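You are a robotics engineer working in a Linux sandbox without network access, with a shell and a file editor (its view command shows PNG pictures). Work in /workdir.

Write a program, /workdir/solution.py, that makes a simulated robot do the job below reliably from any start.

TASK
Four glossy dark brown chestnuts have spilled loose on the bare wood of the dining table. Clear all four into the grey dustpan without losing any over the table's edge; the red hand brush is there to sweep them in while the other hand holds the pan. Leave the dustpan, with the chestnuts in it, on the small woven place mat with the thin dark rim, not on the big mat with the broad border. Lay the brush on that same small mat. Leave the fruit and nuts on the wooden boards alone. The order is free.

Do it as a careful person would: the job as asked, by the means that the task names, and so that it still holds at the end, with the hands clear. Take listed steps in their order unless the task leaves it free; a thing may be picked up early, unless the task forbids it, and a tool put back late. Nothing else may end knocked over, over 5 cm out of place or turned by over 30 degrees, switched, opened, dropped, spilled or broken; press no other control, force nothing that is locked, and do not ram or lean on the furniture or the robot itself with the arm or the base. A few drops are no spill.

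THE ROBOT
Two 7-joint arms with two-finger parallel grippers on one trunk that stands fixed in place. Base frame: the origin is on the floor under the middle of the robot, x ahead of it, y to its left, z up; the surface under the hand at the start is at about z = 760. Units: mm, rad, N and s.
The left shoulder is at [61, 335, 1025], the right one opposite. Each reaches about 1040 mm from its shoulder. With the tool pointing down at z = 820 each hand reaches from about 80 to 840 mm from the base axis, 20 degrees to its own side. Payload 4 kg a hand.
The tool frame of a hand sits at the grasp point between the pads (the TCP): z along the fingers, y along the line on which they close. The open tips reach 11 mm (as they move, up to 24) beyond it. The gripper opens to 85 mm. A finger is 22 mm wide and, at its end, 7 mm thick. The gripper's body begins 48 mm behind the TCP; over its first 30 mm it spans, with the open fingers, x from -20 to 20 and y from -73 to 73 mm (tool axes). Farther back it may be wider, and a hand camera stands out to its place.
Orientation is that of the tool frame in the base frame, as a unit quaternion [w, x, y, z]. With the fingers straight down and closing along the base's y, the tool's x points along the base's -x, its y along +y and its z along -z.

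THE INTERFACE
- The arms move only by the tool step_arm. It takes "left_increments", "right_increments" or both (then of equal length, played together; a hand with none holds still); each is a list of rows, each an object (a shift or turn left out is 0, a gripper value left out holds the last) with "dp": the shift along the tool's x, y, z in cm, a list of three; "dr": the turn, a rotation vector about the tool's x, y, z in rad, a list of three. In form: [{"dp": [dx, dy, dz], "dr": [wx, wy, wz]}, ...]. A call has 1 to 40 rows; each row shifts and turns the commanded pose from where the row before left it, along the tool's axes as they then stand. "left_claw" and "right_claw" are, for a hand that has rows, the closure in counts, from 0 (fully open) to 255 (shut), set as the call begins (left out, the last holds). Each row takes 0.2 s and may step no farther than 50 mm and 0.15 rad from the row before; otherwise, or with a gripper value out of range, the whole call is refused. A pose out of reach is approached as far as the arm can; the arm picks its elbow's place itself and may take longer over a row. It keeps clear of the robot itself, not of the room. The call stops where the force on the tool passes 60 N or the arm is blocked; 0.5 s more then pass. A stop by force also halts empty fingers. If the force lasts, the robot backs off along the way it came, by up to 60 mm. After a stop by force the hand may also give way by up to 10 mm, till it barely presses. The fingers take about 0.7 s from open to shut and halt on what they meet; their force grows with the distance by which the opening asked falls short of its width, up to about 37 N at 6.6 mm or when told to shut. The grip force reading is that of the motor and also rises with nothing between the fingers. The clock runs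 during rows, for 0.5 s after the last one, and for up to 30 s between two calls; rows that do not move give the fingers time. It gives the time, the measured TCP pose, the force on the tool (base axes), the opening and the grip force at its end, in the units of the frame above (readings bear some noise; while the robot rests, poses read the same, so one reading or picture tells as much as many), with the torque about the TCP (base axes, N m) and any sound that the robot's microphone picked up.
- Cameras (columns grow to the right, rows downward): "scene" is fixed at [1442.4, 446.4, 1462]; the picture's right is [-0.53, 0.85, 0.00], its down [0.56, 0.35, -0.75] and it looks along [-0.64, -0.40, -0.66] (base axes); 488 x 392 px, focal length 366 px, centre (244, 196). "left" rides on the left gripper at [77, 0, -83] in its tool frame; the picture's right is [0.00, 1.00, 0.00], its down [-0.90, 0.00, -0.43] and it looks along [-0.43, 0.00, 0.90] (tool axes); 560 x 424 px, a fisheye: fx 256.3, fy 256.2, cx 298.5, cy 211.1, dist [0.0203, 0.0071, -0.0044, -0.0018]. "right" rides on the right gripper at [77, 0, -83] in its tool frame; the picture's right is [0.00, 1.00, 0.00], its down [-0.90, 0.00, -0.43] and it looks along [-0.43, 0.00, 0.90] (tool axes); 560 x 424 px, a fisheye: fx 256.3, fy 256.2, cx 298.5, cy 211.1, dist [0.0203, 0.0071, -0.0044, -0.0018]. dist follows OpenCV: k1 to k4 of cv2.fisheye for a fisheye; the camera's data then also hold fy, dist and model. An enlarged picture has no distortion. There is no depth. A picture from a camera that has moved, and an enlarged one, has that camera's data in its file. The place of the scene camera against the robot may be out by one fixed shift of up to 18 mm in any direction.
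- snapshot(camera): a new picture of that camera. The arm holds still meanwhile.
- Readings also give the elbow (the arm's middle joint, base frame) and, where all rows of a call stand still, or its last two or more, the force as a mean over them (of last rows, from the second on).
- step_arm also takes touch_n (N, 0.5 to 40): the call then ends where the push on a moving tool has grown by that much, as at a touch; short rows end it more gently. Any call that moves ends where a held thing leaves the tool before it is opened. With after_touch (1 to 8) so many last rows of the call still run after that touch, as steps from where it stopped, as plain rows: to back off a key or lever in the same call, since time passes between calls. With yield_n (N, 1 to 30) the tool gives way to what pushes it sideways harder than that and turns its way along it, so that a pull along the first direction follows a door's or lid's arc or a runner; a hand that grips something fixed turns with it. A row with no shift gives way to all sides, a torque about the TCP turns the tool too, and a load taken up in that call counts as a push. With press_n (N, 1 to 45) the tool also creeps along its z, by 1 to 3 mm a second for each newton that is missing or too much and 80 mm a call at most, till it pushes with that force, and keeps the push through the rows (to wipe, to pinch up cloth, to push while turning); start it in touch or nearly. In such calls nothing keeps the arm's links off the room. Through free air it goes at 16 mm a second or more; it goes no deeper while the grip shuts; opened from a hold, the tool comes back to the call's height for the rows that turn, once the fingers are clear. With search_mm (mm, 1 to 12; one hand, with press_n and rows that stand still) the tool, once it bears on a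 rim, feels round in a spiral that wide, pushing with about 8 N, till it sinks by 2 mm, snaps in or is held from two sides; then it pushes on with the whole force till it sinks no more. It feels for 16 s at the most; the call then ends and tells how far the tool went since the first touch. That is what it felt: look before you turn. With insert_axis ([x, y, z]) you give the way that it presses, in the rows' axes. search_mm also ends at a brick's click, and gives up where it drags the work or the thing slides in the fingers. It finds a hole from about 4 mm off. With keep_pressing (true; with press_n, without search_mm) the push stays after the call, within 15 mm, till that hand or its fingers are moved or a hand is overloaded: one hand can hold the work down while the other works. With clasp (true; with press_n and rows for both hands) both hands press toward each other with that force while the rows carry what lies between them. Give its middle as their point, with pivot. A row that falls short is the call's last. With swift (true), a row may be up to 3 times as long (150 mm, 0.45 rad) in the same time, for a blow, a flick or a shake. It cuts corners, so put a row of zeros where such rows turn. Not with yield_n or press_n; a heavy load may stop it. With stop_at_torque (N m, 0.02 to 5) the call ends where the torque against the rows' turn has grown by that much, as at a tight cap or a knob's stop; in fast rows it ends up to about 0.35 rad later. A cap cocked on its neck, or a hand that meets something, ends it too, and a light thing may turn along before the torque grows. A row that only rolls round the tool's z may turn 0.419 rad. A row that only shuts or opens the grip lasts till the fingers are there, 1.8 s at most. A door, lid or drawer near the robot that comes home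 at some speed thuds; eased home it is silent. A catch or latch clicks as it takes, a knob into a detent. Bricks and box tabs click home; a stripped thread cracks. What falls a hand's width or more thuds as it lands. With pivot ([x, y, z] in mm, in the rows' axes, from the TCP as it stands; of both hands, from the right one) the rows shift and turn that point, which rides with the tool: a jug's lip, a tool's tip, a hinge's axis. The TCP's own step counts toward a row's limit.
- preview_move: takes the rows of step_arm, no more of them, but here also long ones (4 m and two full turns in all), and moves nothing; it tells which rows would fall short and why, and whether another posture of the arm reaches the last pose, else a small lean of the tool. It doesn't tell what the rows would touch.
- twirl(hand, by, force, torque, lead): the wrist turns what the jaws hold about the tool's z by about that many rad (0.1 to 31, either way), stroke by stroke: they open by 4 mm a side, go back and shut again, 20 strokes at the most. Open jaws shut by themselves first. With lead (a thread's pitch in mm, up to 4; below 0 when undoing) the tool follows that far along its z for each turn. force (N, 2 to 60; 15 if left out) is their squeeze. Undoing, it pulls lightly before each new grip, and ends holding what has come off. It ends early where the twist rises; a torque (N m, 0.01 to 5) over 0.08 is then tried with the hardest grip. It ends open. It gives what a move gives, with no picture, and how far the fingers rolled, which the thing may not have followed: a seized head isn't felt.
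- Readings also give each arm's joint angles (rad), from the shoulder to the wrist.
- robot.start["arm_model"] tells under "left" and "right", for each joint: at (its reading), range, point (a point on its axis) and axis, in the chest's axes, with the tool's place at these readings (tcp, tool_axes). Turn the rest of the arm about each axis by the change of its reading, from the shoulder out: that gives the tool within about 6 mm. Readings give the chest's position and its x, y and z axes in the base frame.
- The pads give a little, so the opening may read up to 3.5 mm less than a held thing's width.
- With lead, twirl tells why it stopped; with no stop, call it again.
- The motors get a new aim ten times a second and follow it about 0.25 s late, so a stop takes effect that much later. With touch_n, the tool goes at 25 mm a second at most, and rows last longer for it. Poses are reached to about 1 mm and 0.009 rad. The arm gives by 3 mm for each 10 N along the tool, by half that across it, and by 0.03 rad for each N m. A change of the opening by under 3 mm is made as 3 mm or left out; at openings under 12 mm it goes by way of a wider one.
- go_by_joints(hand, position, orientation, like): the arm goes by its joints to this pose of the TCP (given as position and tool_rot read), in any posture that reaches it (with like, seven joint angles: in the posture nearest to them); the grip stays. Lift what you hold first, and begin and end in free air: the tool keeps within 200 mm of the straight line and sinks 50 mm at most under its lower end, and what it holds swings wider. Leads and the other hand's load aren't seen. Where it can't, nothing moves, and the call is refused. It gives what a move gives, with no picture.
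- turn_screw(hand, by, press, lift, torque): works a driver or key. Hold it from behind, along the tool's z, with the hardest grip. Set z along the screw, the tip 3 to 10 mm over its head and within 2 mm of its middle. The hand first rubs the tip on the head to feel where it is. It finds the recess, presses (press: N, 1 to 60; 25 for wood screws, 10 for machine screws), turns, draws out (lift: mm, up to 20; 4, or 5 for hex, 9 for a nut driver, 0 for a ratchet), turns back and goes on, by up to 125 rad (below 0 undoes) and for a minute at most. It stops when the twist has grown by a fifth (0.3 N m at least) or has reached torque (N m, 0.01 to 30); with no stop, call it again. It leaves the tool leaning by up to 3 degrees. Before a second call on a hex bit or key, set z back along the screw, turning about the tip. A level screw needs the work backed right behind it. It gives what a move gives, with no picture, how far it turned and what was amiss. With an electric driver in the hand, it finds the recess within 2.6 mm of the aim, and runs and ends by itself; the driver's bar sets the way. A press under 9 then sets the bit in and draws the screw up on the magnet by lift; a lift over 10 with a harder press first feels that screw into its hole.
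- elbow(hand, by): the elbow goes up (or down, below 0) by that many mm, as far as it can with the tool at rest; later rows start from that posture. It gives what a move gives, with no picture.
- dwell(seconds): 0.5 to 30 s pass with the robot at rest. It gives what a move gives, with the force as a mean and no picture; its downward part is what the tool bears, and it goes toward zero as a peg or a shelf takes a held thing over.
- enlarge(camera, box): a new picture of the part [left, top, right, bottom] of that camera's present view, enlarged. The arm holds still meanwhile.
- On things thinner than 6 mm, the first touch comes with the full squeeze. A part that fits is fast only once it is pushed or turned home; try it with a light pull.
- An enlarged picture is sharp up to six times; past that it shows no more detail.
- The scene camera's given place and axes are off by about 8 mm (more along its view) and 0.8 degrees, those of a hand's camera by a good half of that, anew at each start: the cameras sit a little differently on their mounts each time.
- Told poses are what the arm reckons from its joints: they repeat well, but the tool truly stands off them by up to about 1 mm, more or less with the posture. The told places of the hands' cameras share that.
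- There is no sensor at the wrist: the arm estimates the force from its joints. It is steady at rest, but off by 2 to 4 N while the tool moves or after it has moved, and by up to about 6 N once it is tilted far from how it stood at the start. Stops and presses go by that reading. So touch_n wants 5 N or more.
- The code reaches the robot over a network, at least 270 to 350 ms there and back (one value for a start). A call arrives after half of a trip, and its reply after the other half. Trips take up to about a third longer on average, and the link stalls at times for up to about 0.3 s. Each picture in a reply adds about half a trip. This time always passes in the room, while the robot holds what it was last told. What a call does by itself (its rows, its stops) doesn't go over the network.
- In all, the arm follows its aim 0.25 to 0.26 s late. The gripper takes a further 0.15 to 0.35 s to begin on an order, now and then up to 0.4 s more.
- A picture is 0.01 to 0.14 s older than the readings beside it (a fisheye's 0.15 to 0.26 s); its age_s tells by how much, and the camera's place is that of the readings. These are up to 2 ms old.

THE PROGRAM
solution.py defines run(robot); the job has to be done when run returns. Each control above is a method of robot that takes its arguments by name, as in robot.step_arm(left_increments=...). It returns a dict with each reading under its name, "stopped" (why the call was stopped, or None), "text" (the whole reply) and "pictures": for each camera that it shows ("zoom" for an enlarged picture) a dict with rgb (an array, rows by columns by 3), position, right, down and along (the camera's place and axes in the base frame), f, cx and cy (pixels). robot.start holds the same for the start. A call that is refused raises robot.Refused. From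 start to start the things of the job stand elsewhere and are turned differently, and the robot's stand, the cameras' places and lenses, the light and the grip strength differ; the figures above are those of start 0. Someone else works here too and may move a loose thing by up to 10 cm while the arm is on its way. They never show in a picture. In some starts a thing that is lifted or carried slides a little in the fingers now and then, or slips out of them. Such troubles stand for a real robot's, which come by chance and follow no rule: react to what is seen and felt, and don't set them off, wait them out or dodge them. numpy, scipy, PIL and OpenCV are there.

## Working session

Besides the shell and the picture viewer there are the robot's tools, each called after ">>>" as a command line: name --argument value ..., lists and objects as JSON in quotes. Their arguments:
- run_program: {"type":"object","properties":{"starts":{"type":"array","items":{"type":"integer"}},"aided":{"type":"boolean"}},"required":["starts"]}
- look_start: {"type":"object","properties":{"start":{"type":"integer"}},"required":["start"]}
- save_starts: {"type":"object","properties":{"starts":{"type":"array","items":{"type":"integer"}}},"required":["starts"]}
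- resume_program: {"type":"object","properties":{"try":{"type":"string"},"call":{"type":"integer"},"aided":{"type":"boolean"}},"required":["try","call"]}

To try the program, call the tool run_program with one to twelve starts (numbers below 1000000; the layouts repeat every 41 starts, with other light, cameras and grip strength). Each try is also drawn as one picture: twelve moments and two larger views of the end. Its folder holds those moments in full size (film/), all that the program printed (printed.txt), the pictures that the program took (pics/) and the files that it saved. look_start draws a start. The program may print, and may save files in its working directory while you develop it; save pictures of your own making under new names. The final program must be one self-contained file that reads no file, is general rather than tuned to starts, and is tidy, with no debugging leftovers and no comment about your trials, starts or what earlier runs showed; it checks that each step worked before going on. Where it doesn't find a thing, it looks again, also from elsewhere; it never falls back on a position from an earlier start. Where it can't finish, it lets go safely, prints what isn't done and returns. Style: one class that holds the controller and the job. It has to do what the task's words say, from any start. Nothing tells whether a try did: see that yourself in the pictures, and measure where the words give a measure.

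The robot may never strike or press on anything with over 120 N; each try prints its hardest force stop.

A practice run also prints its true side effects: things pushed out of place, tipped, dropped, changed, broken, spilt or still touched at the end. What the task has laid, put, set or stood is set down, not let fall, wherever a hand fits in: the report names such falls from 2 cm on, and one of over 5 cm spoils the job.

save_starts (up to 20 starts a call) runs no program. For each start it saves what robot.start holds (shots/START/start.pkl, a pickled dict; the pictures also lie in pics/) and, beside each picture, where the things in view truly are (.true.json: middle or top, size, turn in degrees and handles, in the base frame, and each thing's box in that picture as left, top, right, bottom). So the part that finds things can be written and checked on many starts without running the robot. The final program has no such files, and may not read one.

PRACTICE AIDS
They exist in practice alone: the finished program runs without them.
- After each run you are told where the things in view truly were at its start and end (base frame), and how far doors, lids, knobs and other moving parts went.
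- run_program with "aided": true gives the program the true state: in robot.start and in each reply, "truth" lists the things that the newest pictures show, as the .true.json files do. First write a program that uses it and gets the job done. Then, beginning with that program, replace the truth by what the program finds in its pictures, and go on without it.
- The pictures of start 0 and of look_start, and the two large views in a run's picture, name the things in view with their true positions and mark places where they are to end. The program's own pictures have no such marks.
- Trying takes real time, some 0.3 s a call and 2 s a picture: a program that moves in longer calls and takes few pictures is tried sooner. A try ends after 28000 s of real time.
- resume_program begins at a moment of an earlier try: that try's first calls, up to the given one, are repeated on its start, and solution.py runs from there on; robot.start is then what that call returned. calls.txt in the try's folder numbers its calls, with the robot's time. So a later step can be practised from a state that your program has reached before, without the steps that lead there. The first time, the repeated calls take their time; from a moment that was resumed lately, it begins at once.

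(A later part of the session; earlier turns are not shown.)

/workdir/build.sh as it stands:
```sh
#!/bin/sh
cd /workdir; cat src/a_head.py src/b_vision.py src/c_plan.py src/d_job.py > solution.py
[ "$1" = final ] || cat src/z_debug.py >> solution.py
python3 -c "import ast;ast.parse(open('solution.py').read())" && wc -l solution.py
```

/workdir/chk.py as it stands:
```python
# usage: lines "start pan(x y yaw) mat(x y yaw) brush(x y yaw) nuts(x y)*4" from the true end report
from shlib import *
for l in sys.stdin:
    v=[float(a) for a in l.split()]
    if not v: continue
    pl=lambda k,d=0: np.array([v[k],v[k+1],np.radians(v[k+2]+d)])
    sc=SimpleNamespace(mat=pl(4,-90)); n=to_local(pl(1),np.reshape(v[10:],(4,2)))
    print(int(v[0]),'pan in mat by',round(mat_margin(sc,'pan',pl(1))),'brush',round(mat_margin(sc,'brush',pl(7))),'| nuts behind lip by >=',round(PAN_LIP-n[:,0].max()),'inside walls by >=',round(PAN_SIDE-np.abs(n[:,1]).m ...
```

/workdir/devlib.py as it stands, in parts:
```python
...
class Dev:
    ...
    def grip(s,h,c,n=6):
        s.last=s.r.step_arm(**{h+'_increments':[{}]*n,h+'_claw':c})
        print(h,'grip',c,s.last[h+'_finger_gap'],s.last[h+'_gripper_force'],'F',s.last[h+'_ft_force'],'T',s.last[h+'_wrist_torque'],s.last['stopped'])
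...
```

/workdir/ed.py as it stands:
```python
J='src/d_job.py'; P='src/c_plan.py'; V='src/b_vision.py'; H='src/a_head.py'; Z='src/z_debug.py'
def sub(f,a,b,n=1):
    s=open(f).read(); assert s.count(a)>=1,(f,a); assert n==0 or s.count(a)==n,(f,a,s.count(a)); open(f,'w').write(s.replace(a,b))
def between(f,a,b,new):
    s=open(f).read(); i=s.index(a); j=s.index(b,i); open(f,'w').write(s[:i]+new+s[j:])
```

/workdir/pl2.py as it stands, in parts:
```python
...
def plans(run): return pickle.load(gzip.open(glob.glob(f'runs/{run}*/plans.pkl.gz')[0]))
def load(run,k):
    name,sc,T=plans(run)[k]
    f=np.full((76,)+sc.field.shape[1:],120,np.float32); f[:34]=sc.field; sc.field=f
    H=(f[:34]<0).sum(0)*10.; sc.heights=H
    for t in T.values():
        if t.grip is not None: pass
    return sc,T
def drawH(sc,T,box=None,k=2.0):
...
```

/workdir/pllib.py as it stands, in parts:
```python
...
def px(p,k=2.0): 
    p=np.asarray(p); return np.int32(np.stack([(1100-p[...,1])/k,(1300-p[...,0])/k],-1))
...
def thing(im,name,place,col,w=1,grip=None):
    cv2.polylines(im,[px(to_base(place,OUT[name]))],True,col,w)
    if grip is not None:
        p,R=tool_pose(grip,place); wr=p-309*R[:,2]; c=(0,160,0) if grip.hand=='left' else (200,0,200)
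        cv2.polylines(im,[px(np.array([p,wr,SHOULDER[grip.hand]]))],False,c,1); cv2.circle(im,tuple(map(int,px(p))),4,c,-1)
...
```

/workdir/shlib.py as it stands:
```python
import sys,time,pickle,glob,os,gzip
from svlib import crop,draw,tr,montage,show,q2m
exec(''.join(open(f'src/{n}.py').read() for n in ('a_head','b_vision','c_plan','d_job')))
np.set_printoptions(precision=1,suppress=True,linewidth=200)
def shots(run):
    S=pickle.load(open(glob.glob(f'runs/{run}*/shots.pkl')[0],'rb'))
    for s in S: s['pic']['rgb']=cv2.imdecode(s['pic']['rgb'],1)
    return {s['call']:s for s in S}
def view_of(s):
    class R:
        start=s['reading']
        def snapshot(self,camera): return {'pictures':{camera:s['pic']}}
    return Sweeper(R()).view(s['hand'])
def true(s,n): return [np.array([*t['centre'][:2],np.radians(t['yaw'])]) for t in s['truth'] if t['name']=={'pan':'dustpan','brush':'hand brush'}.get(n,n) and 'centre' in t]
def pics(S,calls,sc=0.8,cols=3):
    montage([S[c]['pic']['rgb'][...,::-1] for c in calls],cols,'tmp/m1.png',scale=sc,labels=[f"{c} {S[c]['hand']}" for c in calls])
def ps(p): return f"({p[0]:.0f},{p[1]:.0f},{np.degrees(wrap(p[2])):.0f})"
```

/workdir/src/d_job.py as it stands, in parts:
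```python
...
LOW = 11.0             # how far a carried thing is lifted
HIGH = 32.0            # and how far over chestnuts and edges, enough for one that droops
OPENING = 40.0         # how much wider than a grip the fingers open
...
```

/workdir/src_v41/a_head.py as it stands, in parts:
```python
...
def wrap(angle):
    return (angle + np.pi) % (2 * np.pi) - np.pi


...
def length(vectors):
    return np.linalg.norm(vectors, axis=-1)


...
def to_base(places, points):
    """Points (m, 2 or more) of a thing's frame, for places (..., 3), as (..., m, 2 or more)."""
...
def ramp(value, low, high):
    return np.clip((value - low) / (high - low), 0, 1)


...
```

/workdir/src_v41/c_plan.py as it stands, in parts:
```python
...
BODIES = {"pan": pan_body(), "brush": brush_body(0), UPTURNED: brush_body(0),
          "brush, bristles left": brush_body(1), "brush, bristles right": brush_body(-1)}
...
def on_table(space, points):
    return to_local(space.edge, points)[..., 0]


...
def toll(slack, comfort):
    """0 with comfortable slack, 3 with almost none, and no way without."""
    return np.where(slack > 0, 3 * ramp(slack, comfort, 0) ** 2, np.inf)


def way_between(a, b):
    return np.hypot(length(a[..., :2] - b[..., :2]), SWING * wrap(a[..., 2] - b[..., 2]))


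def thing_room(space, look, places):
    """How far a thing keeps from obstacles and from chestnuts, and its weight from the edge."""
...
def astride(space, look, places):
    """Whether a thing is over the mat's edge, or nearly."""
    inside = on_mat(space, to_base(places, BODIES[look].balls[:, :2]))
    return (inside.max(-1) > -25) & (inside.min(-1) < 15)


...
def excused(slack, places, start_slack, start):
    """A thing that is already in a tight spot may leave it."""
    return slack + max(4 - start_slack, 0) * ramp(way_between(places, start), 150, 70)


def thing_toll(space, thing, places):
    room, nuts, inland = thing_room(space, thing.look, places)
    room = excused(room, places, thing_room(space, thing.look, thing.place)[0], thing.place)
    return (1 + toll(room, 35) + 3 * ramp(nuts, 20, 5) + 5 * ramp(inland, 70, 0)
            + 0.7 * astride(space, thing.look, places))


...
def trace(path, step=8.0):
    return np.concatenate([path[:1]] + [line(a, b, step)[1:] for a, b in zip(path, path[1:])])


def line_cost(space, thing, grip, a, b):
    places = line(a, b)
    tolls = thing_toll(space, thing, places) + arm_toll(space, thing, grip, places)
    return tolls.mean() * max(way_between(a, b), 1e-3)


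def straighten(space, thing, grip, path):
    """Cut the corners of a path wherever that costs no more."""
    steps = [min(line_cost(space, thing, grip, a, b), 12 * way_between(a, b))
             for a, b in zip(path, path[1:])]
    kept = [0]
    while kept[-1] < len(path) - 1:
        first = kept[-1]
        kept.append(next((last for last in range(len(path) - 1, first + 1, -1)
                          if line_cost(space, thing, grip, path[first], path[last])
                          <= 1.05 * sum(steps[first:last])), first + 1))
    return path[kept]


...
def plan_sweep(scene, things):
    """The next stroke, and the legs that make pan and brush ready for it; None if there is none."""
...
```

```bash
cd /workdir && cat simjob.py; cat pl2.py; cat dbg.py; ls runs/*/plans.pkl.gz | wc -l; ls runs/*/shots.pkl | wc -l; nproc
```

```text
from pllib import *
import argparse
ap=argparse.ArgumentParser(); ap.add_argument('s',nargs='*',type=int); ap.add_argument('-v',action='store_true'); ap.add_argument('-p',type=int,default=0); ap.add_argument('-l',type=int,default=0)
A=ap.parse_args()
def short(legs): return ''.join((l.grip.name[0].upper() if l.grip.hand=='left' else l.grip.name[0])+('.' if l.leave else '') for l in legs)
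def drawlegs(sc,T,legs,way=None):
    im=canvas(sc)
    for n in T: thing(im,n,T[n].place,(0,0,0),2)
    for l in legs:
        for p in trace(l.path,60.): thing(im,l.grip.name,p,(255,150,150) if l.grip.name=='pan' else (150,150,255),1)
        thing(im,l.grip.name,l.path[-1],(255,0,0) if l.grip.name=='pan' else (0,0,255),2,l.grip)
    if way is not None: thing(im,'brush',way.stroke[-1],(0,200,255),2,way.grip)
    cv2.putText(im,short(legs),(10,30),0,1,(0,0,0),2)
    return im
def perturb(sc,T,rng):
    for _ in range(200):
        k=rng.integers(0,4); d=heading(rng.uniform(0,6.3))*rng.uniform(50,100)
        if k<2:
            n=('pan','brush')[k]; p=T[n].place+[*d,rng.uniform(-.4,.4)]; sp=make_space(sc,balls_of(T[OTHER[n]]))
            if min(thing_room(sp,n,p)[0],rest_room(sp,n,p))>0: T[n].place=p; return n
        else:
            i=rng.integers(0,4); p=sc.nuts[i]+d; sp=make_space(sc,np.concatenate([balls_of(t) for t in T.values()]))
            if on_table(sp,p)>28 and sample(sp.flats,p,COARSE).min()>15: sc.nuts[i]=p; return 'nut'
for s in A.s or range(41):
    sc,T=scene_of(s); o=f'{s:2d} '; t0=time.time(); ims=[]
    if A.p: o+=perturb(sc,T,np.random.default_rng(A.p*100+s))+' '
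    if A.l: T['brush'].look='brush, bristles '+('left' if A.l>0 else 'right')
    for it in range(12):
        if not len(sc.nuts): break
        r=plan_sweep(sc,T)
        if r is None: o+='FAIL'; ims.append(drawlegs(sc,T,[])); break
        way,legs=r; ims.append(drawlegs(sc,T,legs,way)); T=after(T,legs)
        o+=f"{short(legs)}[{'S' if way.inside else 'g'}{way.taken.sum()} {way.cost:.0f}] "
        d=way.stroke[-1,:2]-way.stroke[0,:2]; d/=length(d); face=BODIES[T['brush'].look].face
        if way.inside:
            T['pan'].load=np.concatenate([T['pan'].load,[(60,y) for y in to_local(way.pan,sc.nuts[way.taken])[:,1]]]); sc.nuts=sc.nuts[~way.taken]
            T['brush'].place=way.stroke[-1]-[*(d*(PAN_LIP+25-DEEP)),0]
        else:
            for i in np.flatnonzero(way.taken): sc.nuts[i]+=d*((way.stroke[-1,:2]-sc.nuts[i])@d+face+13)
            T['brush'].place=way.stroke[-1]-[*(d*30),0]
    else: o+='LOOP'
    if not len(sc.nuts):
        legs=plan_tidy(sc,T)
        if legs is None: o+='TIDYFAIL'; ims.append(drawlegs(sc,T,[]))
        else:
            ims.append(drawlegs(sc,T,legs)); T=after(T,legs); o+='| '+short(legs)+' m'+' '.join(f'{mat_margin(sc,t.look,t.place):.0f}' for t in T.values())
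    print(o,f'{time.time()-t0:.0f}s',flush=True)
    if A.v: montage(ims,3,f'tmp/p{s}.png',0.55)
import gzip,glob
from pllib import *
def plans(run): return pickle.load(gzip.open(glob.glob(f'runs/{run}*/plans.pkl.gz')[0]))
def load(run,k):
    name,sc,T=plans(run)[k]
    f=np.full((76,)+sc.field.shape[1:],120,np.float32); f[:34]=sc.field; sc.field=f
    H=(f[:34]<0).sum(0)*10.; sc.heights=H
    for t in T.values():
        if t.grip is not None: pass
    return sc,T
def drawH(sc,T,box=None,k=2.0):
    im=canvas(sc)
    X,Y=np.meshgrid(np.arange(1300,100,-2.),np.arange(1100,-1100,-2.),indexing='ij'); G=np.stack([X,Y],-1)
    h=sample(sc.heights,G,COARSE); col=cv2.applyColorMap(np.uint8(np.clip(h*1.1,0,255)),cv2.COLORMAP_JET)
    im[h>0]=col[h>0]
    a=to_base(sc.edge,[(0,-1500),(0,1500)]); cv2.polylines(im,[px(a)],False,(0,0,0),1)
    for n in sc.nuts: cv2.circle(im,tuple(map(int,px(n))),8,(20,40,110),-1)
    for n in T: thing(im,n,T[n].place,(0,0,0),2,T[n].grip)
    return im
from pl2 import *
def why(sc,T):
    for hand in HANDS:
        sp=changed(make_space(sc),brush_hand=hand)
        pans=lattice(sp,50.); ready=rate_sweeps(sp,T,pans,np.full(len(pans),PAN_LIP+110),np.zeros(len(pans)))
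        d=direct_sweeps(sp,T); g=gathering_sweeps(sp,T)
        index,yaw,far,across,side=(a.ravel() for a in np.meshgrid(np.arange(len(sp.nuts)),np.arange(24)*np.pi/12,[60.,110,170,240,320],[-55.,-30,0,30,55],[1,-1]))
        st,cost,gr,tk=rate_strokes(sp,T['brush'],np.column_stack([sp.nuts[index],yaw]),np.full(len(far),BEHIND),NUT_RADIUS-far,across,side)
        print(' brush in',hand,'ready',len(ready),'direct',len(d),sum(keeps_apart(T,w) for w in d),'gather',len(g),sum(keeps_apart(T,w) for w in g),'strokes',[sorted({int(round(np.degrees(wrap(y+np.pi)))) for y in yaw[np.isfinite(cost)&(index==i)]}) for i in range(len(sp.nuts))])
52
43
2
```

```bash
cd /workdir && cat pllib.py | head -30; cat > cross.py <<'EOF'
# usage: cross.py TAG PART [runs]  -> crossing statistics of plans from recorded states
from pl2 import *
import sys
tag,part=sys.argv[1],int(sys.argv[2])
if os.path.exists(f'tmp/var_{tag}.py'): exec(open(f'tmp/var_{tag}.py').read())
def pushed(sc,look,path):
    nuts=sc.nuts.copy(); low=on_table(sc,nuts); B=BODIES[look].balls
    if look=='brush': B=B[B[:,0]>=0]
    else: B=B[B[:,0]>-45]
    for p in trace(path,4.):
        b=to_base(p,B)
        for _ in range(2):
            d=nuts[:,None]-b[None,:,:2]; gap=length(d)-b[:,3]-14; k=gap.argmin(1)
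            for i in np.flatnonzero(gap.min(1)<0): nuts[i]-=d[i,k[i]]/length(d[i,k[i]])*gap[i,k[i]]
        low=np.minimum(low,on_table(sc,nuts))
    mv=length(nuts-sc.nuts)>8
    return mv.sum(), low[mv].min(initial=999)
out=[]
runs=sorted(d[5:] for p in ('027','029','040') for d in glob.glob(f'runs/{p}_*') if os.path.exists(d+'/plans.pkl.gz'))
for run in runs[part::2]:
    P=plans(run); n=0
    for k,(name,sc,T) in enumerate(P):
        if name!='plan_sweep' or n>=6: continue
        n+=1
        sc,T=load(run,k); t0=time.time()
        r=plan_sweep(sc,T)
        if r is None: out.append((run,k,None)); continue
        way,legs=r; rec=[]
        for l in legs:
            look=T[l.grip.name].look; tp=trace(l.path,8.)
            inl=on_table(sc,to_base(tp,BODIES[look].middle))[:,0]
            rec.append((l.grip.name,*pushed(sc,look,l.path),8*len(tp),8*(inl<20).sum(),l.leave))
        out.append((run,k,rec,way.cost,time.time()-t0))
pickle.dump(out,open(f'tmp/cross_{tag}_{part}.pkl','wb'))
EOF
cat > crossrep.py <<'EOF'
import pickle,sys,numpy as np
for tag in sys.argv[1:]:
    O=sum((pickle.load(open(f'tmp/cross_{tag}_{p}.pkl','rb')) for p in (0,1)),[])
    ok=[o for o in O if o[2] is not None]; L=[l for o in ok for l in o[2]]
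    print(tag,'states',len(O),'none',len(O)-len(ok),'legs',len(L),'regrips',sum(l[5] for l in L),'way',sum(l[3] for l in L),'over edge',sum(l[4] for l in L),'time',round(sum(o[4] for o in ok)))
    for n in ('pan','brush'):
        M=[l for l in L if l[0]==n]; print('  ',n,'crossing',sum(l[1]>0 for l in M),'to<10',sum(l[2]<10 for l in M),'to<35',sum(l[2]<35 for l in M))
    print('   ',[(o[0][:3]+':'+o[0][9:],o[1],l[0][0],int(l[2])) for o in ok for l in o[2] if l[2]<35])
EOF
export OMP_NUM_THREADS=1 OPENBLAS_NUM_THREADS=1; (timeout 560 python3 cross.py old 0 & timeout 560 python3 cross.py old 1; wait); python3 crossrep.py old
```

```text
import sys,time,pickle,os
from svlib import *
exec(open('src/a_head.py').read()+open('src/b_vision.py').read()+open('src/c_plan.py').read())
if not os.path.exists('tmp/H7.pkl'):
    V,pan,br,m,E,P,H=world(7); pickle.dump((H,tr(7,'bamboo place mat')[0]),open('tmp/H7.pkl','wb'))
H7,M7=pickle.load(open('tmp/H7.pkl','rb'))
def scene_of(s):
    M=tr(s,'bamboo place mat')[0]
    loc=to_local(M,COARSE_GRID); src=to_base(M7,loc.reshape(-1,2)).reshape(loc.shape)
    H=sample(H7,src,COARSE); mat=M-[0,0,np.pi/2]
    e=to_local(mat,COARSE_GRID)
    H=np.where((e[...,0]<-325)&((e[...,0]<-430)|(e[...,1]<-20)),0,H)
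    H[(COARSE_GRID[...,0]<230)&(np.abs(COARSE_GRID[...,1])<470)]=110
    H=np.float32(H)
    sc=SimpleNamespace(heights=H,field=obstacle_field(H),mat=mat,edge=in_frame(mat,-325,0,0),nuts=np.array(tr(s,'chestnut'))[:,:2],refused=[])
    return sc,{n:SimpleNamespace(look=n,place=tr(s,k)[0],grip=None,load=np.zeros((0,2))) for n,k in (('pan','dustpan'),('brush','hand brush'))}
def px(p,k=2.0): 
    p=np.asarray(p); return np.int32(np.stack([(1100-p[...,1])/k,(1300-p[...,0])/k],-1))
def canvas(sc):
    X,Y=np.meshgrid(np.arange(1300,100,-2.),np.arange(1100,-1100,-2.),indexing='ij'); G=np.stack([X,Y],-1)
    im=np.full(X.shape+(3,),255,np.uint8); im[to_local(sc.edge,G)[...,0]>0]=(190,220,240); im[on_mat(sc,G)>0]=(150,180,190)
    im[sample(sc.field[0],G,COARSE)<0]=(200,200,200); im[sample(sc.heights,G,COARSE)>0]=(120,120,120)
    for n in sc.nuts: cv2.circle(im,tuple(map(int,px(n))),8,(20,40,110),-1)
    return im
OUT={'pan':[(171,122),(-43,122),(-43,11),(-171,11),(-171,-11),(-43,-11),(-43,-122),(171,-122)],'brush':[(142,18),(-24,18),(-24,10),(-141,10),(-141,-10),(-24,-10),(-24,-18),(142,-18)]}
def thing(im,name,place,col,w=1,grip=None):
    cv2.polylines(im,[px(to_base(place,OUT[name]))],True,col,w)
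    if grip is not None:
        p,R=tool_pose(grip,place); wr=p-309*R[:,2]; c=(0,160,0) if grip.hand=='left' else (200,0,200)
        cv2.polylines(im,[px(np.array([p,wr,SHOULDER[grip.hand]]))],False,c,1); cv2.circle(im,tuple(map(int,px(p))),4,c,-1)
old states 109 none 3 legs 245 regrips 60 way 70256 over edge 560 time 444
   pan crossing 3 to<10 1 to<35 1
   brush crossing 40 to<10 8 to<35 10
    [('027:4102', 2, 'b', -14), ('027:4118', 1, 'b', -57), ('027:4118', 4, 'b', 6), ('027:4138', 1, 'b', -51), ('027:4138', 3, 'b', -51), ('029:8206', 2, 'b', 27), ('040:12310', 0, 'p', -42), ('040:12322', 2, 'b', 14), ('027:4105', 1, 'b', -29), ('029:8219', 2, 'b', -4), ('029:8229', 3, 'b', -55)]
```

```bash
cd /workdir && cat > tmp/var_a.py <<'EOF'
import pllib
def thing_toll(space, thing, places):
    room, nuts, inland = thing_room(space, thing.look, places)
    room = excused(room, places, thing_room(space, thing.look, thing.place)[0], thing.place)
    return (1 + toll(room, 35) + 2 * ramp(nuts, 20, 5) + 25 * ramp(nuts, 10, 0) + 5 * ramp(inland, 70, 0)
            + 0.7 * astride(space, thing.look, places))
pllib.thing_toll=thing_toll
EOF
export OMP_NUM_THREADS=1 OPENBLAS_NUM_THREADS=1; (timeout 570 python3 cross.py a 0 & timeout 570 python3 cross.py a 1; wait); python3 crossrep.py old a
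```

```text
old states 109 none 3 legs 245 regrips 60 way 70256 over edge 560 time 444
   pan crossing 3 to<10 1 to<35 1
   brush crossing 40 to<10 8 to<35 10
    [('027:4102', 2, 'b', -14), ('027:4118', 1, 'b', -57), ('027:4118', 4, 'b', 6), ('027:4138', 1, 'b', -51), ('027:4138', 3, 'b', -51), ('029:8206', 2, 'b', 27), ('040:12310', 0, 'p', -42), ('040:12322', 2, 'b', 14), ('027:4105', 1, 'b', -29), ('029:8219', 2, 'b', -4), ('029:8229', 3, 'b', -55)]
a states 109 none 3 legs 247 regrips 61 way 79864 over edge 1552 time 458
   pan crossing 2 to<10 1 to<35 1
   brush crossing 1 to<10 0 to<35 0
    [('040:12310', 0, 'p', -60)]
```

```bash
cd /workdir && cat > tmp/e6.py <<'EOF'
from pl2 import *
exec(open('tmp/var_a.py').read())
sc,T=load('040_start12310',0)
way,legs=plan_sweep(sc,T)
im=drawH(sc,T)
for l in legs:
    print(l.grip.name,l.grip.hand,l.leave,[f"({p[0]:.0f},{p[1]:.0f},{np.degrees(wrap(p[2])):.0f})" for p in l.path])
    for p in trace(l.path,60.): thing(im,l.grip.name,p,(255,150,150) if l.grip.name=='pan' else (150,150,255),1)
    thing(im,l.grip.name,l.path[-1],(255,0,0) if l.grip.name=='pan' else (0,0,255),2,l.grip)
for n in sc.nuts: cv2.circle(im,tuple(map(int,px(n))),8,(20,40,110),-1)
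cv2.imwrite('tmp/m1.png',im[50:500,300:1000])
EOF
python3 - < tmp/e6.py
```

```text
pan right True ['(988,-276,176)', '(925,-325,-165)', '(900,-325,-165)', '(875,-325,-165)', '(850,-325,-165)', '(825,-325,-165)', '(800,-325,-165)', '(775,-325,-165)', '(750,-350,-165)', '(725,-350,-165)', '(700,-375,-165)', '(675,-400,-165)', '(650,-425,-165)', '(625,-475,-180)', '(600,-475,165)', '(600,-575,90)', '(583,-555,60)']
pan right False ['(583,-555,60)']
brush left True ['(768,-19,-180)', '(650,-50,-150)', '(600,-50,-120)']
brush left False ['(600,-50,-120)', '(575,-175,-30)', '(693,-244,-30)']
```

View /workdir/tmp/m1.png

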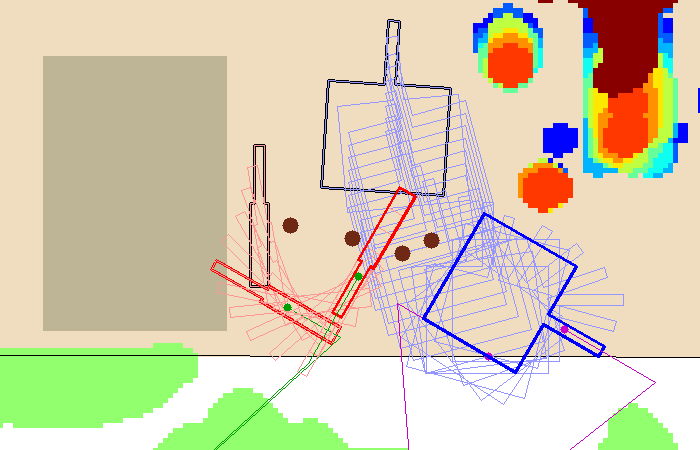

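```bash
cd /workdir && cat > tmp/x.py <<'EOF'
from ed import *
sub(P,'''def thing_toll(space, thing, places):
    room''','''def thing_toll(space, thing, places):
    """The cost of a mm of way. It is high over chestnuts, which a drooping thing would push."""
    room''')
sub(P,'''    return (1 + toll(room, 35) + 3 * ramp(nuts, 20, 5) + 5 * ramp(inland, 70, 0)
            + 0.7 * astride(space, thing.look, places))''','''    return (1 + toll(room, 35) + 2 * ramp(nuts, 20, 5) + 25 * ramp(nuts, 10, 0)
            + 5 * ramp(inland, 70, 0) + 0.7 * astride(space, thing.look, places))''')
sub(P,'''    steps = [min(line_cost(space, thing, grip, a, b), 12 * way_between(a, b))
''','''    steps = [np.nan_to_num(line_cost(space, thing, grip, a, b), posinf=12 * way_between(a, b))
''')
sub(J,"# and how far over chestnuts and edges, enough for one that droops","# and how far over chestnuts and edges")
EOF
python3 - < tmp/x.py; ./build.sh; rm -rf src_v42; cp -r src src_v42
export OMP_NUM_THREADS=1 OPENBLAS_NUM_THREADS=1; (timeout 570 python3 cross.py b 0 & timeout 570 python3 cross.py b 1; wait); python3 crossrep.py b
python3 chk.py <<'EOF'
16420 855 210 15 810 230 90 621 213 89 912 182 942 201 928 228 928 261
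16427 921 254 0 860 230 90 672 225 90 980 209 974 298 992 239 986 270
16428 869 237 1 810 230 90 612 232 90 943 206 934 243 910 217 931 274
16430 862 264 0 810 280 90 611 277 76 916 298 907 254 925 228 933 270
16431 861 237 0 810 230 90 621 225 90 926 232 916 201 947 205 926 169
16435 888 248 0 810 280 90 623 250 75 931 235 932 273 944 205 956 252
16436 938 268 0 860 280 90 661 246 74 993 232 965 269 994 298 995 265
EOF
```

```text
1860 solution.py
b states 109 none 3 legs 247 regrips 61 way 79528 over edge 1584 time 453
   pan crossing 2 to<10 1 to<35 1
   brush crossing 1 to<10 0 to<35 0
    [('040:12310', 0, 'p', -80)]
16420 pan in mat by 33 brush 31 | nuts behind lip by >= 88 inside walls by >= 81
16427 pan in mat by 38 brush 43 | nuts behind lip by >= 100 inside walls by >= 78
16428 pan in mat by 42 brush 42 | nuts behind lip by >= 98 inside walls by >= 87
16430 pan in mat by 46 brush 34 | nuts behind lip by >= 100 inside walls by >= 86
16431 pan in mat by 52 brush 43 | nuts behind lip by >= 86 inside walls by >= 54
16435 pan in mat by 26 brush 20 | nuts behind lip by >= 104 inside walls by >= 80
16436 pan in mat by 26 brush 17 | nuts behind lip by >= 114 inside walls by >= 86
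```

>>> run_program --starts '[16437,16402,16418,16438,16405,16429,16419,16422]' --aided false

```text
start 16437: the program ran to its end; ended at 824 s after 354 calls; force stops 1, the hardest at 60 N; side effects: none; picture: runs/042_start16437/film.png
truly, at the start (base frame, mm): chestnut middle [552.0, -122.0, 769.0], turned -52.0 degrees; dustpan top [962.0, -211.0, 765.0], turned 164.0 degrees; chestnut middle [720.0, -138.0, 770.0], turned 5.0 degrees; chestnut middle [715.0, -398.0, 769.0], turned 44.0 degrees; chestnut middle [570.0, -198.0, 769.0], turned -175.0 degrees; dustpan middle [999.0, -222.0, 792.0], turned 164.0 degrees; bamboo place mat middle [810.0, 230.0, 762.0], turned 90.0 degrees; hand brush middle [792.0, 22.0, 799.0], turned -179.0 degrees
truly, at the end (base frame, mm): chestnut middle [916.0, 265.0, 777.0], turned 2.0 degrees; dustpan top [896.0, 221.0, 768.0], turned 15.0 degrees; chestnut middle [926.0, 229.0, 777.0], turned -10.0 degrees; chestnut middle [895.0, 221.0, 777.0], turned 38.0 degrees; chestnut middle [942.0, 199.0, 777.0], turned -35.0 degrees; dustpan middle [860.0, 211.0, 795.0], turned 15.0 degrees; bamboo place mat middle [810.0, 230.0, 762.0], turned 90.0 degrees; hand brush middle [633.0, 228.0, 802.0], turned 75.0 degrees; tealight block middle [662.0, 685.0, 785.0], turned -57.0 degrees
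truly, parts that move: torch spark button slides from 0 (shut) to 4 (open) mm: -0 at the start, -0 to -0 on the way, -0 at the end; torch gas valve turns from 0 (shut) to 90 (open) degrees: 0 at the start, 0 to 0 on the way, 0 at the end
Looking again, as the left hand didn't get there: stopped in row 12 (left hand): the force on the tool passed its limit at 60 N (the readings are from after the stop); the commanded pose is now the measured one.
Done: the pan with the chestnuts and the brush are on the small mat.

start 16402: the program ran to its end; ended at 385 s after 168 calls; force stops 0; side effects: none; picture: runs/042_start16402/film.png
truly, at the start (base frame, mm): chestnut middle [548.0, -110.0, 769.0], turned 146.0 degrees; dustpan top [915.0, -206.0, 765.0], turned 11.0 degrees; chestnut middle [568.0, -314.0, 770.0], turned 13.0 degrees; chestnut middle [574.0, -258.0, 769.0], turned -44.0 degrees; chestnut middle [571.0, -448.0, 769.0], turned -131.0 degrees; dustpan middle [878.0, -213.0, 792.0], turned 11.0 degrees; bamboo place mat middle [810.0, 280.0, 762.0], turned 90.0 degrees; hand brush middle [655.0, 19.0, 799.0], turned 2.0 degrees
truly, at the end (base frame, mm): chestnut middle [946.0, 254.0, 777.0], turned -109.0 degrees; dustpan top [911.0, 265.0, 768.0], turned 0.0 degrees; chestnut middle [919.0, 240.0, 777.0], turned 139.0 degrees; chestnut middle [945.0, 215.0, 777.0], turned 125.0 degrees; chestnut middle [937.0, 285.0, 777.0], turned -54.0 degrees; dustpan middle [873.0, 265.0, 795.0], turned 0.0 degrees; bamboo place mat middle [810.0, 280.0, 762.0], turned 90.0 degrees; hand brush middle [613.0, 266.0, 802.0], turned 75.0 degrees; tealight block middle [662.0, 735.0, 785.0], turned -57.0 degrees
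truly, parts that move: torch spark button slides from 0 (shut) to 4 (open) mm: -0 at the start, -0 to -0 on the way, -0 at the end; torch gas valve turns from 0 (shut) to 90 (open) degrees: 0 at the start, 0 to 0 on the way, 0 at the end
Done: the pan with the chestnuts and the brush are on the small mat.

start 16418: the program ran to its end; ended at 597 s after 255 calls; force stops 0; side effects: none; picture: runs/042_start16418/film.png
truly, at the start (base frame, mm): chestnut middle [675.0, -149.0, 769.0], turned 153.0 degrees; dustpan top [942.0, -246.0, 765.0], turned -179.0 degrees; chestnut middle [513.0, -245.0, 770.0], turned 46.0 degrees; chestnut middle [530.0, -116.0, 769.0], turned -92.0 degrees; chestnut middle [584.0, -267.0, 769.0], turned 118.0 degrees; dustpan middle [980.0, -245.0, 792.0], turned -179.0 degrees; bamboo place mat middle [810.0, 230.0, 762.0], turned 90.0 degrees; hand brush middle [672.0, 1.0, 799.0], turned -172.0 degrees
truly, at the end (base frame, mm): chestnut middle [898.0, 196.0, 776.0], turned -92.0 degrees; dustpan top [902.0, 206.0, 768.0], turned 0.0 degrees; chestnut middle [931.0, 248.0, 777.0], turned 156.0 degrees; chestnut middle [921.0, 218.0, 777.0], turned 12.0 degrees; chestnut middle [945.0, 193.0, 777.0], turned -164.0 degrees; dustpan middle [864.0, 206.0, 795.0], turned 0.0 degrees; bamboo place mat middle [810.0, 230.0, 762.0], turned 90.0 degrees; hand brush middle [587.0, 206.0, 802.0], turned 90.0 degrees; tealight block middle [662.0, 685.0, 785.0], turned -57.0 degrees
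truly, parts that move: torch spark button slides from 0 (shut) to 4 (open) mm: -0 at the start, -0 to -0 on the way, -0 at the end; torch gas valve turns from 0 (shut) to 90 (open) degrees: 0 at the start, 0 to 0 on the way, 0 at the end
Looking again, as the pan has slid in the fingers or is on something.
Done: the pan with the chestnuts and the brush are on the small mat.

start 16438: the program ran to its end; ended at 482 s after 207 calls; force stops 0; side effects: none; picture: runs/042_start16438/film.png
truly, at the start (base frame, mm): chestnut middle [616.0, -129.0, 769.0], turned -168.0 degrees; dustpan top [900.0, -210.0, 765.0], turned 180.0 degrees; chestnut middle [516.0, -170.0, 770.0], turned 126.0 degrees; chestnut middle [648.0, -471.0, 769.0], turned 28.0 degrees; chestnut middle [512.0, -418.0, 769.0], turned 16.0 degrees; dustpan middle [938.0, -210.0, 792.0], turned 180.0 degrees; bamboo place mat middle [810.0, 230.0, 762.0], turned 90.0 degrees; hand brush middle [798.0, -21.0, 799.0], turned 177.0 degrees
truly, at the end (base frame, mm): chestnut middle [913.0, 211.0, 778.0], turned -78.0 degrees; dustpan top [909.0, 209.0, 768.0], turned 0.0 degrees; chestnut middle [941.0, 204.0, 777.0], turned -151.0 degrees; chestnut middle [911.0, 179.0, 777.0], turned 112.0 degrees; chestnut middle [941.0, 174.0, 777.0], turned 125.0 degrees; dustpan middle [871.0, 209.0, 795.0], turned 0.0 degrees; bamboo place mat middle [810.0, 230.0, 762.0], turned 90.0 degrees; hand brush middle [619.0, 232.0, 802.0], turned 75.0 degrees; tealight block middle [662.0, 685.0, 785.0], turned -57.0 degrees
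truly, parts that move: torch spark button slides from 0 (shut) to 4 (open) mm: -0 at the start, -0 to -0 on the way, -0 at the end; torch gas valve turns from 0 (shut) to 90 (open) degrees: 0 at the start, 0 to 0 on the way, 0 at the end
Done: the pan with the chestnuts and the brush are on the small mat.

start 16405: the program ran to its end; ended at 360 s after 152 calls; force stops 0; side effects: none; picture: runs/042_start16405/film.png
truly, at the start (base frame, mm): chestnut middle [726.0, -152.0, 769.0], turned -86.0 degrees; dustpan top [900.0, -210.0, 765.0], turned 180.0 degrees; chestnut middle [727.0, -200.0, 770.0], turned 91.0 degrees; chestnut middle [549.0, -160.0, 769.0], turned -92.0 degrees; chestnut middle [703.0, -299.0, 769.0], turned -68.0 degrees; dustpan middle [938.0, -210.0, 792.0], turned 180.0 degrees; bamboo place mat middle [810.0, 230.0, 762.0], turned 90.0 degrees; hand brush middle [878.0, -30.0, 799.0], turned 176.0 degrees
truly, at the end (base frame, mm): chestnut middle [914.0, 223.0, 776.0], turned 19.0 degrees; dustpan top [907.0, 208.0, 768.0], turned 0.0 degrees; chestnut middle [944.0, 249.0, 777.0], turned 169.0 degrees; chestnut middle [945.0, 211.0, 777.0], turned -14.0 degrees; chestnut middle [933.0, 183.0, 777.0], turned 37.0 degrees; dustpan middle [869.0, 208.0, 795.0], turned 0.0 degrees; bamboo place mat middle [810.0, 230.0, 762.0], turned 90.0 degrees; hand brush middle [624.0, 219.0, 802.0], turned 90.0 degrees; tealight block middle [662.0, 685.0, 785.0], turned -57.0 degrees
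truly, parts that move: torch spark button slides from 0 (shut) to 4 (open) mm: -0 at the start, -0 to -0 on the way, -0 at the end; torch gas valve turns from 0 (shut) to 90 (open) degrees: 0 at the start, 0 to 0 on the way, 0 at the end
Done: the pan with the chestnuts and the brush are on the small mat.

start 16429: the program ran to its end; ended at 618 s after 285 calls; force stops 0; side effects: hand brush on the floor; picture: runs/042_start16429/film.png
truly, at the start (base frame, mm): chestnut middle [568.0, -333.0, 769.0], turned 149.0 degrees; dustpan top [900.0, -210.0, 765.0], turned 180.0 degrees; chestnut middle [632.0, -215.0, 770.0], turned -145.0 degrees; chestnut middle [511.0, -299.0, 769.0], turned 159.0 degrees; chestnut middle [712.0, -444.0, 769.0], turned 93.0 degrees; dustpan middle [938.0, -210.0, 792.0], turned 180.0 degrees; bamboo place mat middle [810.0, 230.0, 762.0], turned 90.0 degrees; hand brush middle [726.0, -28.0, 799.0], turned 2.0 degrees
truly, at the end (base frame, mm): chestnut middle [568.0, -333.0, 769.0], turned 149.0 degrees; dustpan top [715.0, -143.0, 765.0], turned -90.0 degrees; chestnut middle [708.0, -149.0, 773.0], turned -152.0 degrees; chestnut middle [511.0, -299.0, 769.0], turned 159.0 degrees; chestnut middle [710.0, -184.0, 774.0], turned 122.0 degrees; dustpan middle [715.0, -105.0, 792.0], turned -90.0 degrees; bamboo place mat middle [810.0, 230.0, 762.0], turned 90.0 degrees; tealight block middle [662.0, 685.0, 785.0], turned -57.0 degrees
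truly, parts that move: torch spark button slides from 0 (shut) to 4 (open) mm: -0 at the start, -0 to -0 on the way, -0 at the end; torch gas valve turns from 0 (shut) to 90 (open) degrees: 0 at the start, 0 to 0 on the way, 0 at the end
Looking again, as the brush slipped out of the fingers.
Looking again, as can't find the brush.
Looking again, as can't find the brush.
Looking again, as can't find the brush.
Looking again, as can't find the brush.
Looking again, as can't find the brush.
Not done: the pan isn't on the small mat; the brush isn't on the small mat; 2 of the chestnuts not in the pan.

start 16419: the program ran to its end; ended at 1107 s after 497 calls; force stops 0; side effects: mat was pushed out of place; picture: runs/042_start16419/film.png
truly, at the start (base frame, mm): chestnut middle [439.0, -320.0, 769.0], turned -126.0 degrees; dustpan top [760.0, -765.0, 765.0], turned 120.0 degrees; chestnut middle [515.0, -329.0, 770.0], turned 37.0 degrees; chestnut middle [262.0, -507.0, 769.0], turned -143.0 degrees; chestnut middle [348.0, -683.0, 769.0], turned -22.0 degrees; dustpan middle [779.0, -798.0, 792.0], turned 120.0 degrees; bamboo place mat middle [877.0, -269.0, 762.0], turned 45.0 degrees; hand brush middle [541.0, -516.0, 799.0], turned -165.0 degrees; torch spark button middle [315.0, -855.0, 908.0], slid to -0.0 (shut 0.0, open 4.0); torch gas valve middle [335.0, -874.0, 887.0], turned to 0.0 degrees (shut 0.0, open 90.0); cook's torch middle [301.0, -884.0, 832.0], turned -25.0 degrees
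truly, at the end (base frame, mm): chestnut middle [439.0, -320.0, 769.0], turned -126.0 degrees; dustpan top [1036.0, -163.0, 768.0], turned -26.0 degrees; chestnut middle [663.0, -336.0, 770.0], turned -3.0 degrees; chestnut middle [1048.0, -211.0, 777.0], turned -52.0 degrees; chestnut middle [1016.0, -198.0, 777.0], turned 28.0 degrees; dustpan middle [1002.0, -147.0, 795.0], turned -26.0 degrees; bamboo place mat middle [963.0, -233.0, 762.0], turned 34.0 degrees; hand brush middle [551.0, -176.0, 799.0], turned -45.0 degrees
truly, parts that move: torch spark button slides from 0 (shut) to 4 (open) mm: -0 at the start, -0 to -0 on the way, -0 at the end; torch gas valve turns from 0 (shut) to 90 (open) degrees: 0 at the start, 0 to 0 on the way, 0 at the end; nut cracker lever turns from 0 (shut) to 90 (open) degrees: 0 at the start, 0 to 0 on the way, 0 at the end
Looking again, as the brush has slid in the fingers or is on something.
Looking again, as the fingers missed the pan.
Looking again, as the fingers missed the pan.
Looking again, as the fingers missed the pan.
Looking again, as the left hand didn't get there: stopped in row 5 (left hand): the arm was blocked; the commanded pose is now the measured one.
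Looking again, as there is no way to the mat.
Looking again, as there is no way to the mat.
Not done: the pan isn't on the small mat; the brush isn't on the small mat; 2 of the chestnuts not in the pan; the mat is out of its place.

start 16422: the program ran to its end; ended at 897 s after 378 calls; force stops 0; side effects: none; picture: runs/042_start16422/film.png
truly, at the start (base frame, mm): chestnut middle [544.0, 323.0, 769.0], turned 144.0 degrees; dustpan top [774.0, 676.0, 765.0], turned -144.0 degrees; chestnut middle [431.0, 397.0, 770.0], turned 60.0 degrees; chestnut middle [764.0, 146.0, 769.0], turned -176.0 degrees; chestnut middle [710.0, 317.0, 769.0], turned -103.0 degrees; dustpan middle [805.0, 699.0, 792.0], turned -144.0 degrees; bamboo place mat middle [410.0, 806.0, 762.0], turned 135.0 degrees; hand brush middle [420.0, 508.0, 799.0], turned 48.0 degrees
truly, at the end (base frame, mm): chestnut middle [534.0, 859.0, 777.0], turned -110.0 degrees; dustpan top [500.0, 879.0, 768.0], turned 45.0 degrees; chestnut middle [552.0, 891.0, 777.0], turned -11.0 degrees; chestnut middle [517.0, 892.0, 777.0], turned -46.0 degrees; chestnut middle [509.0, 840.0, 776.0], turned -22.0 degrees; dustpan middle [473.0, 852.0, 795.0], turned 45.0 degrees; bamboo place mat middle [410.0, 806.0, 762.0], turned 135.0 degrees; hand brush middle [285.0, 673.0, 802.0], turned -45.0 degrees
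truly, parts that move: torch spark button slides from 0 (shut) to 4 (open) mm: -0 at the start, -0 to -0 on the way, -0 at the end; torch gas valve turns from 0 (shut) to 90 (open) degrees: 0 at the start, 0 to 0 on the way, 0 at the end
Looking again, as the brush has slid in the fingers or is on something.
Done: the pan with the chestnuts and the brush are on the small mat.
```

```bash
cd /workdir && sed 's/ j\[.*//' runs/042_start16429/log.txt | cut -c1-230 | head -60; echo; grep -n -B12 -A12 "STOP" runs/042_start16437/log.txt | cut -c1-230
```

```text
[37 c19] survey pan(941,-213,-180) brush(730,-27,2) nuts (638,-212) (572,-330) (715,-440) (518,-295) load  mat(814,234,0) edge(490,1,0)
[37 c19] follow bP.P
[58 c20] take brush:r(-49, 0)+0.3(730,-27,2)
[64 c24] glance ok  (632,-220) (572,-330) (715,-440) (518,-295) load 
[73 c28] glance ok  (632,-220) (572,-330) (715,-440) (518,-295) load 
[84 c31] carry brush (625,-25,0)(550,-50,-60)(550,-75,-75)(550,-150,-75)(550,-250,-30)(566,-248,-15)
[90 c33] lower ok sag -1.1
[90 c33] take pan:l(45, -121)-1.0(941,-213,-180)
[101 c37] glance ok  (632,-220) (572,-330) (715,-440) (518,-295) load 
[111 c41] glance ok  (632,-220) (572,-330) (715,-440) (518,-295) load 
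[121 c44] carry pan (750,200,-105)(725,200,-90)
[126 c46] lower ok sag -0.3
[126 c46] release pan sag -0
[133 c49] take pan:l(-85, 0)+0.75(725,199,-90)
[148 c53] glance ok  (632,-220) (572,-330) (715,-440) (518,-295) load 
[157 c57] glance ok  (632,-220) (572,-330) (715,-440) (518,-295) load 
[164 c60] carry pan (696,6,-105)
[170 c62] lower ok sag 0.1
[170 c64] glance ok  (635,-218) (568,-335) (518,-295) (715,-440) load 
[170 c64] stroke IN 1 cost 611 (566,-248,-15)->(613,-72,-15)
[186 c70] carry brush (579,-199,-15)
[186 c70] stroke sag -1.1
[186 c72] glance ok  (568,-335) (510,-300) (715,-440) load (71,1)
[186 c72] follow bP
[202 c76] carry brush (750,-325,-15)(750,-350,0)(675,-375,15)(550,-425,15)(550,-475,0)(575,-500,0)(650,-500,0)(655,-493,0)
[206 c78] lower ok sag 0.0
[211 c81] carry pan (715,-108,-90)
[217 c83] lower ok sag -1.1
[217 c85] glance ok  (715,-448) (568,-335) (510,-300) load (71,1)
[217 c85] stroke IN 1 cost 505 (655,-493,0)->(655,-206,0)
[239 c92] carry brush (654,-335,-0)
[239 c92] stroke sag 0.0
[239 c94] glance ok  (568,-335) (510,-300) load (41,-5) (76,-2)
[239 c94] follow b
   c97 STOP stopped in row 23 (right hand): the held thing left the tool; the commanded pose is now the measured one
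[248 c97] EXC in carry RuntimeError('the brush slipped out of the fingers') | pan(715,-109,-90) brush(531,-481,105) nuts (568,-335) (510,-300) load (41,-5) (76,-2)
[248 c97] let_go 
[248 c97] release pan sag -1
[321 c136] EXC in survey RuntimeError("can't find the brush") | pan(715,-109,-90) brush(531,-481,105) nuts (568,-335) (510,-300) load (41,-5) (76,-2)
[321 c136] let_go 
[385 c171] EXC in survey RuntimeError("can't find the brush") | pan(715,-109,-90) brush(531,-481,105) nuts (568,-335) (510,-300) load (41,-5) (76,-2)
[385 c171] let_go 
[420 c190] look_at [330. 740.]
[461 c209] EXC in survey RuntimeError("can't find the brush") | pan(715,-109,-90) brush(531,-481,105) nuts (568,-335) (510,-300) load (41,-5) (76,-2)
[461 c209] let_go 
[498 c228] look_at [330. 740.]
[539 c247] EXC in survey RuntimeError("can't find the brush") | pan(715,-109,-90) brush(531,-481,105) nuts (568,-335) (510,-300) load (41,-5) (76,-2)
[539 c247] let_go 
[574 c266] look_at [330. 740.]
[617 c285] EXC in survey RuntimeError("can't find the brush") | pan(715,-109,-90) brush(531,-481,105) nuts (568,-335) (510,-300) load (41,-5) (76,-2)
[617 c285] let_go 
[617 c285] END real 1748s pictures 139 mem 459 go_by_joints 483 snapshot 286 step_arm 872 preview_move 27

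75-[395 c183] glance ok  (562,-190) (498,-418) load (74,40) (42,-4) (76,-2)
76-   plan_sweep #7  60s
77-[395 c183] follow B.p.PPb.bP
78-[436 c186] carry brush (675,325,30) j[ 0.5  0.7  0.6  1.7 -0.3  0.6 -0.4]
79-[444 c190] lower ok sag 7.7
80-[444 c190] release brush sag 8
81-[468 c198] carry pan (750,-275,-15)(750,-250,-30)(750,-125,-45) j[ 1.   1.2  0.7  1.1  0.2  0.9 -1.6]
82-[472 c200] lower ok sag 1.1
83-[472 c200] release pan sag 1
84-[485 c204] take pan:l(-85, 0)+0.75(751,-125,-45)
85-[493 c208] glance ok  (562,-190) load (68,47) (36,1) (66,4)
86-[501 c212] glance ok  (562,-190) load (69,40) (35,-4) (68,-1)
87:   c215 STOP stopped in row 12 (left hand): the force on the tool passed its limit at 60 N (the readings are from after the stop); the commanded pose is now the measured one
88-[506 c215] EXC in carry RuntimeError("the left hand didn't get there: stopped in row 12 (left hand): the force on the tool passed its limit at 60 N (the readings are from after the stop); the commanded pose is now the measured 
89-[506 c215] let_go 
90-[513 c217] lower WRONG sag -2.0
91-[521 c220] carry pan (850,-150,-60) j[ 0.1  1.3 -0.6  0.8  0.   0.5  0.9]
92-[530 c224] lower WRONG sag 15.8
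93-[537 c227] carry pan (700,-250,-60) j[ 0.3  1.  -0.5  1.3 -0.   0.1  0.6]
94-[541 c229] lower ok sag 16.7
95-[541 c229] release pan sag 17
96-[577 c252] survey pan(694,-238,-60) brush(678,326,30) nuts (562,-192) load (37,1) (72,41) (69,2) mat(816,232,0) edge(485,1,0)
97-[577 c252] follow PPb.bP
98-[600 c253] take pan:l(-85, 0)+0.75(694,-238,-60)
99-[607 c257] glance ok  (562,-192) load (74,40) (37,1) (72,1)
```

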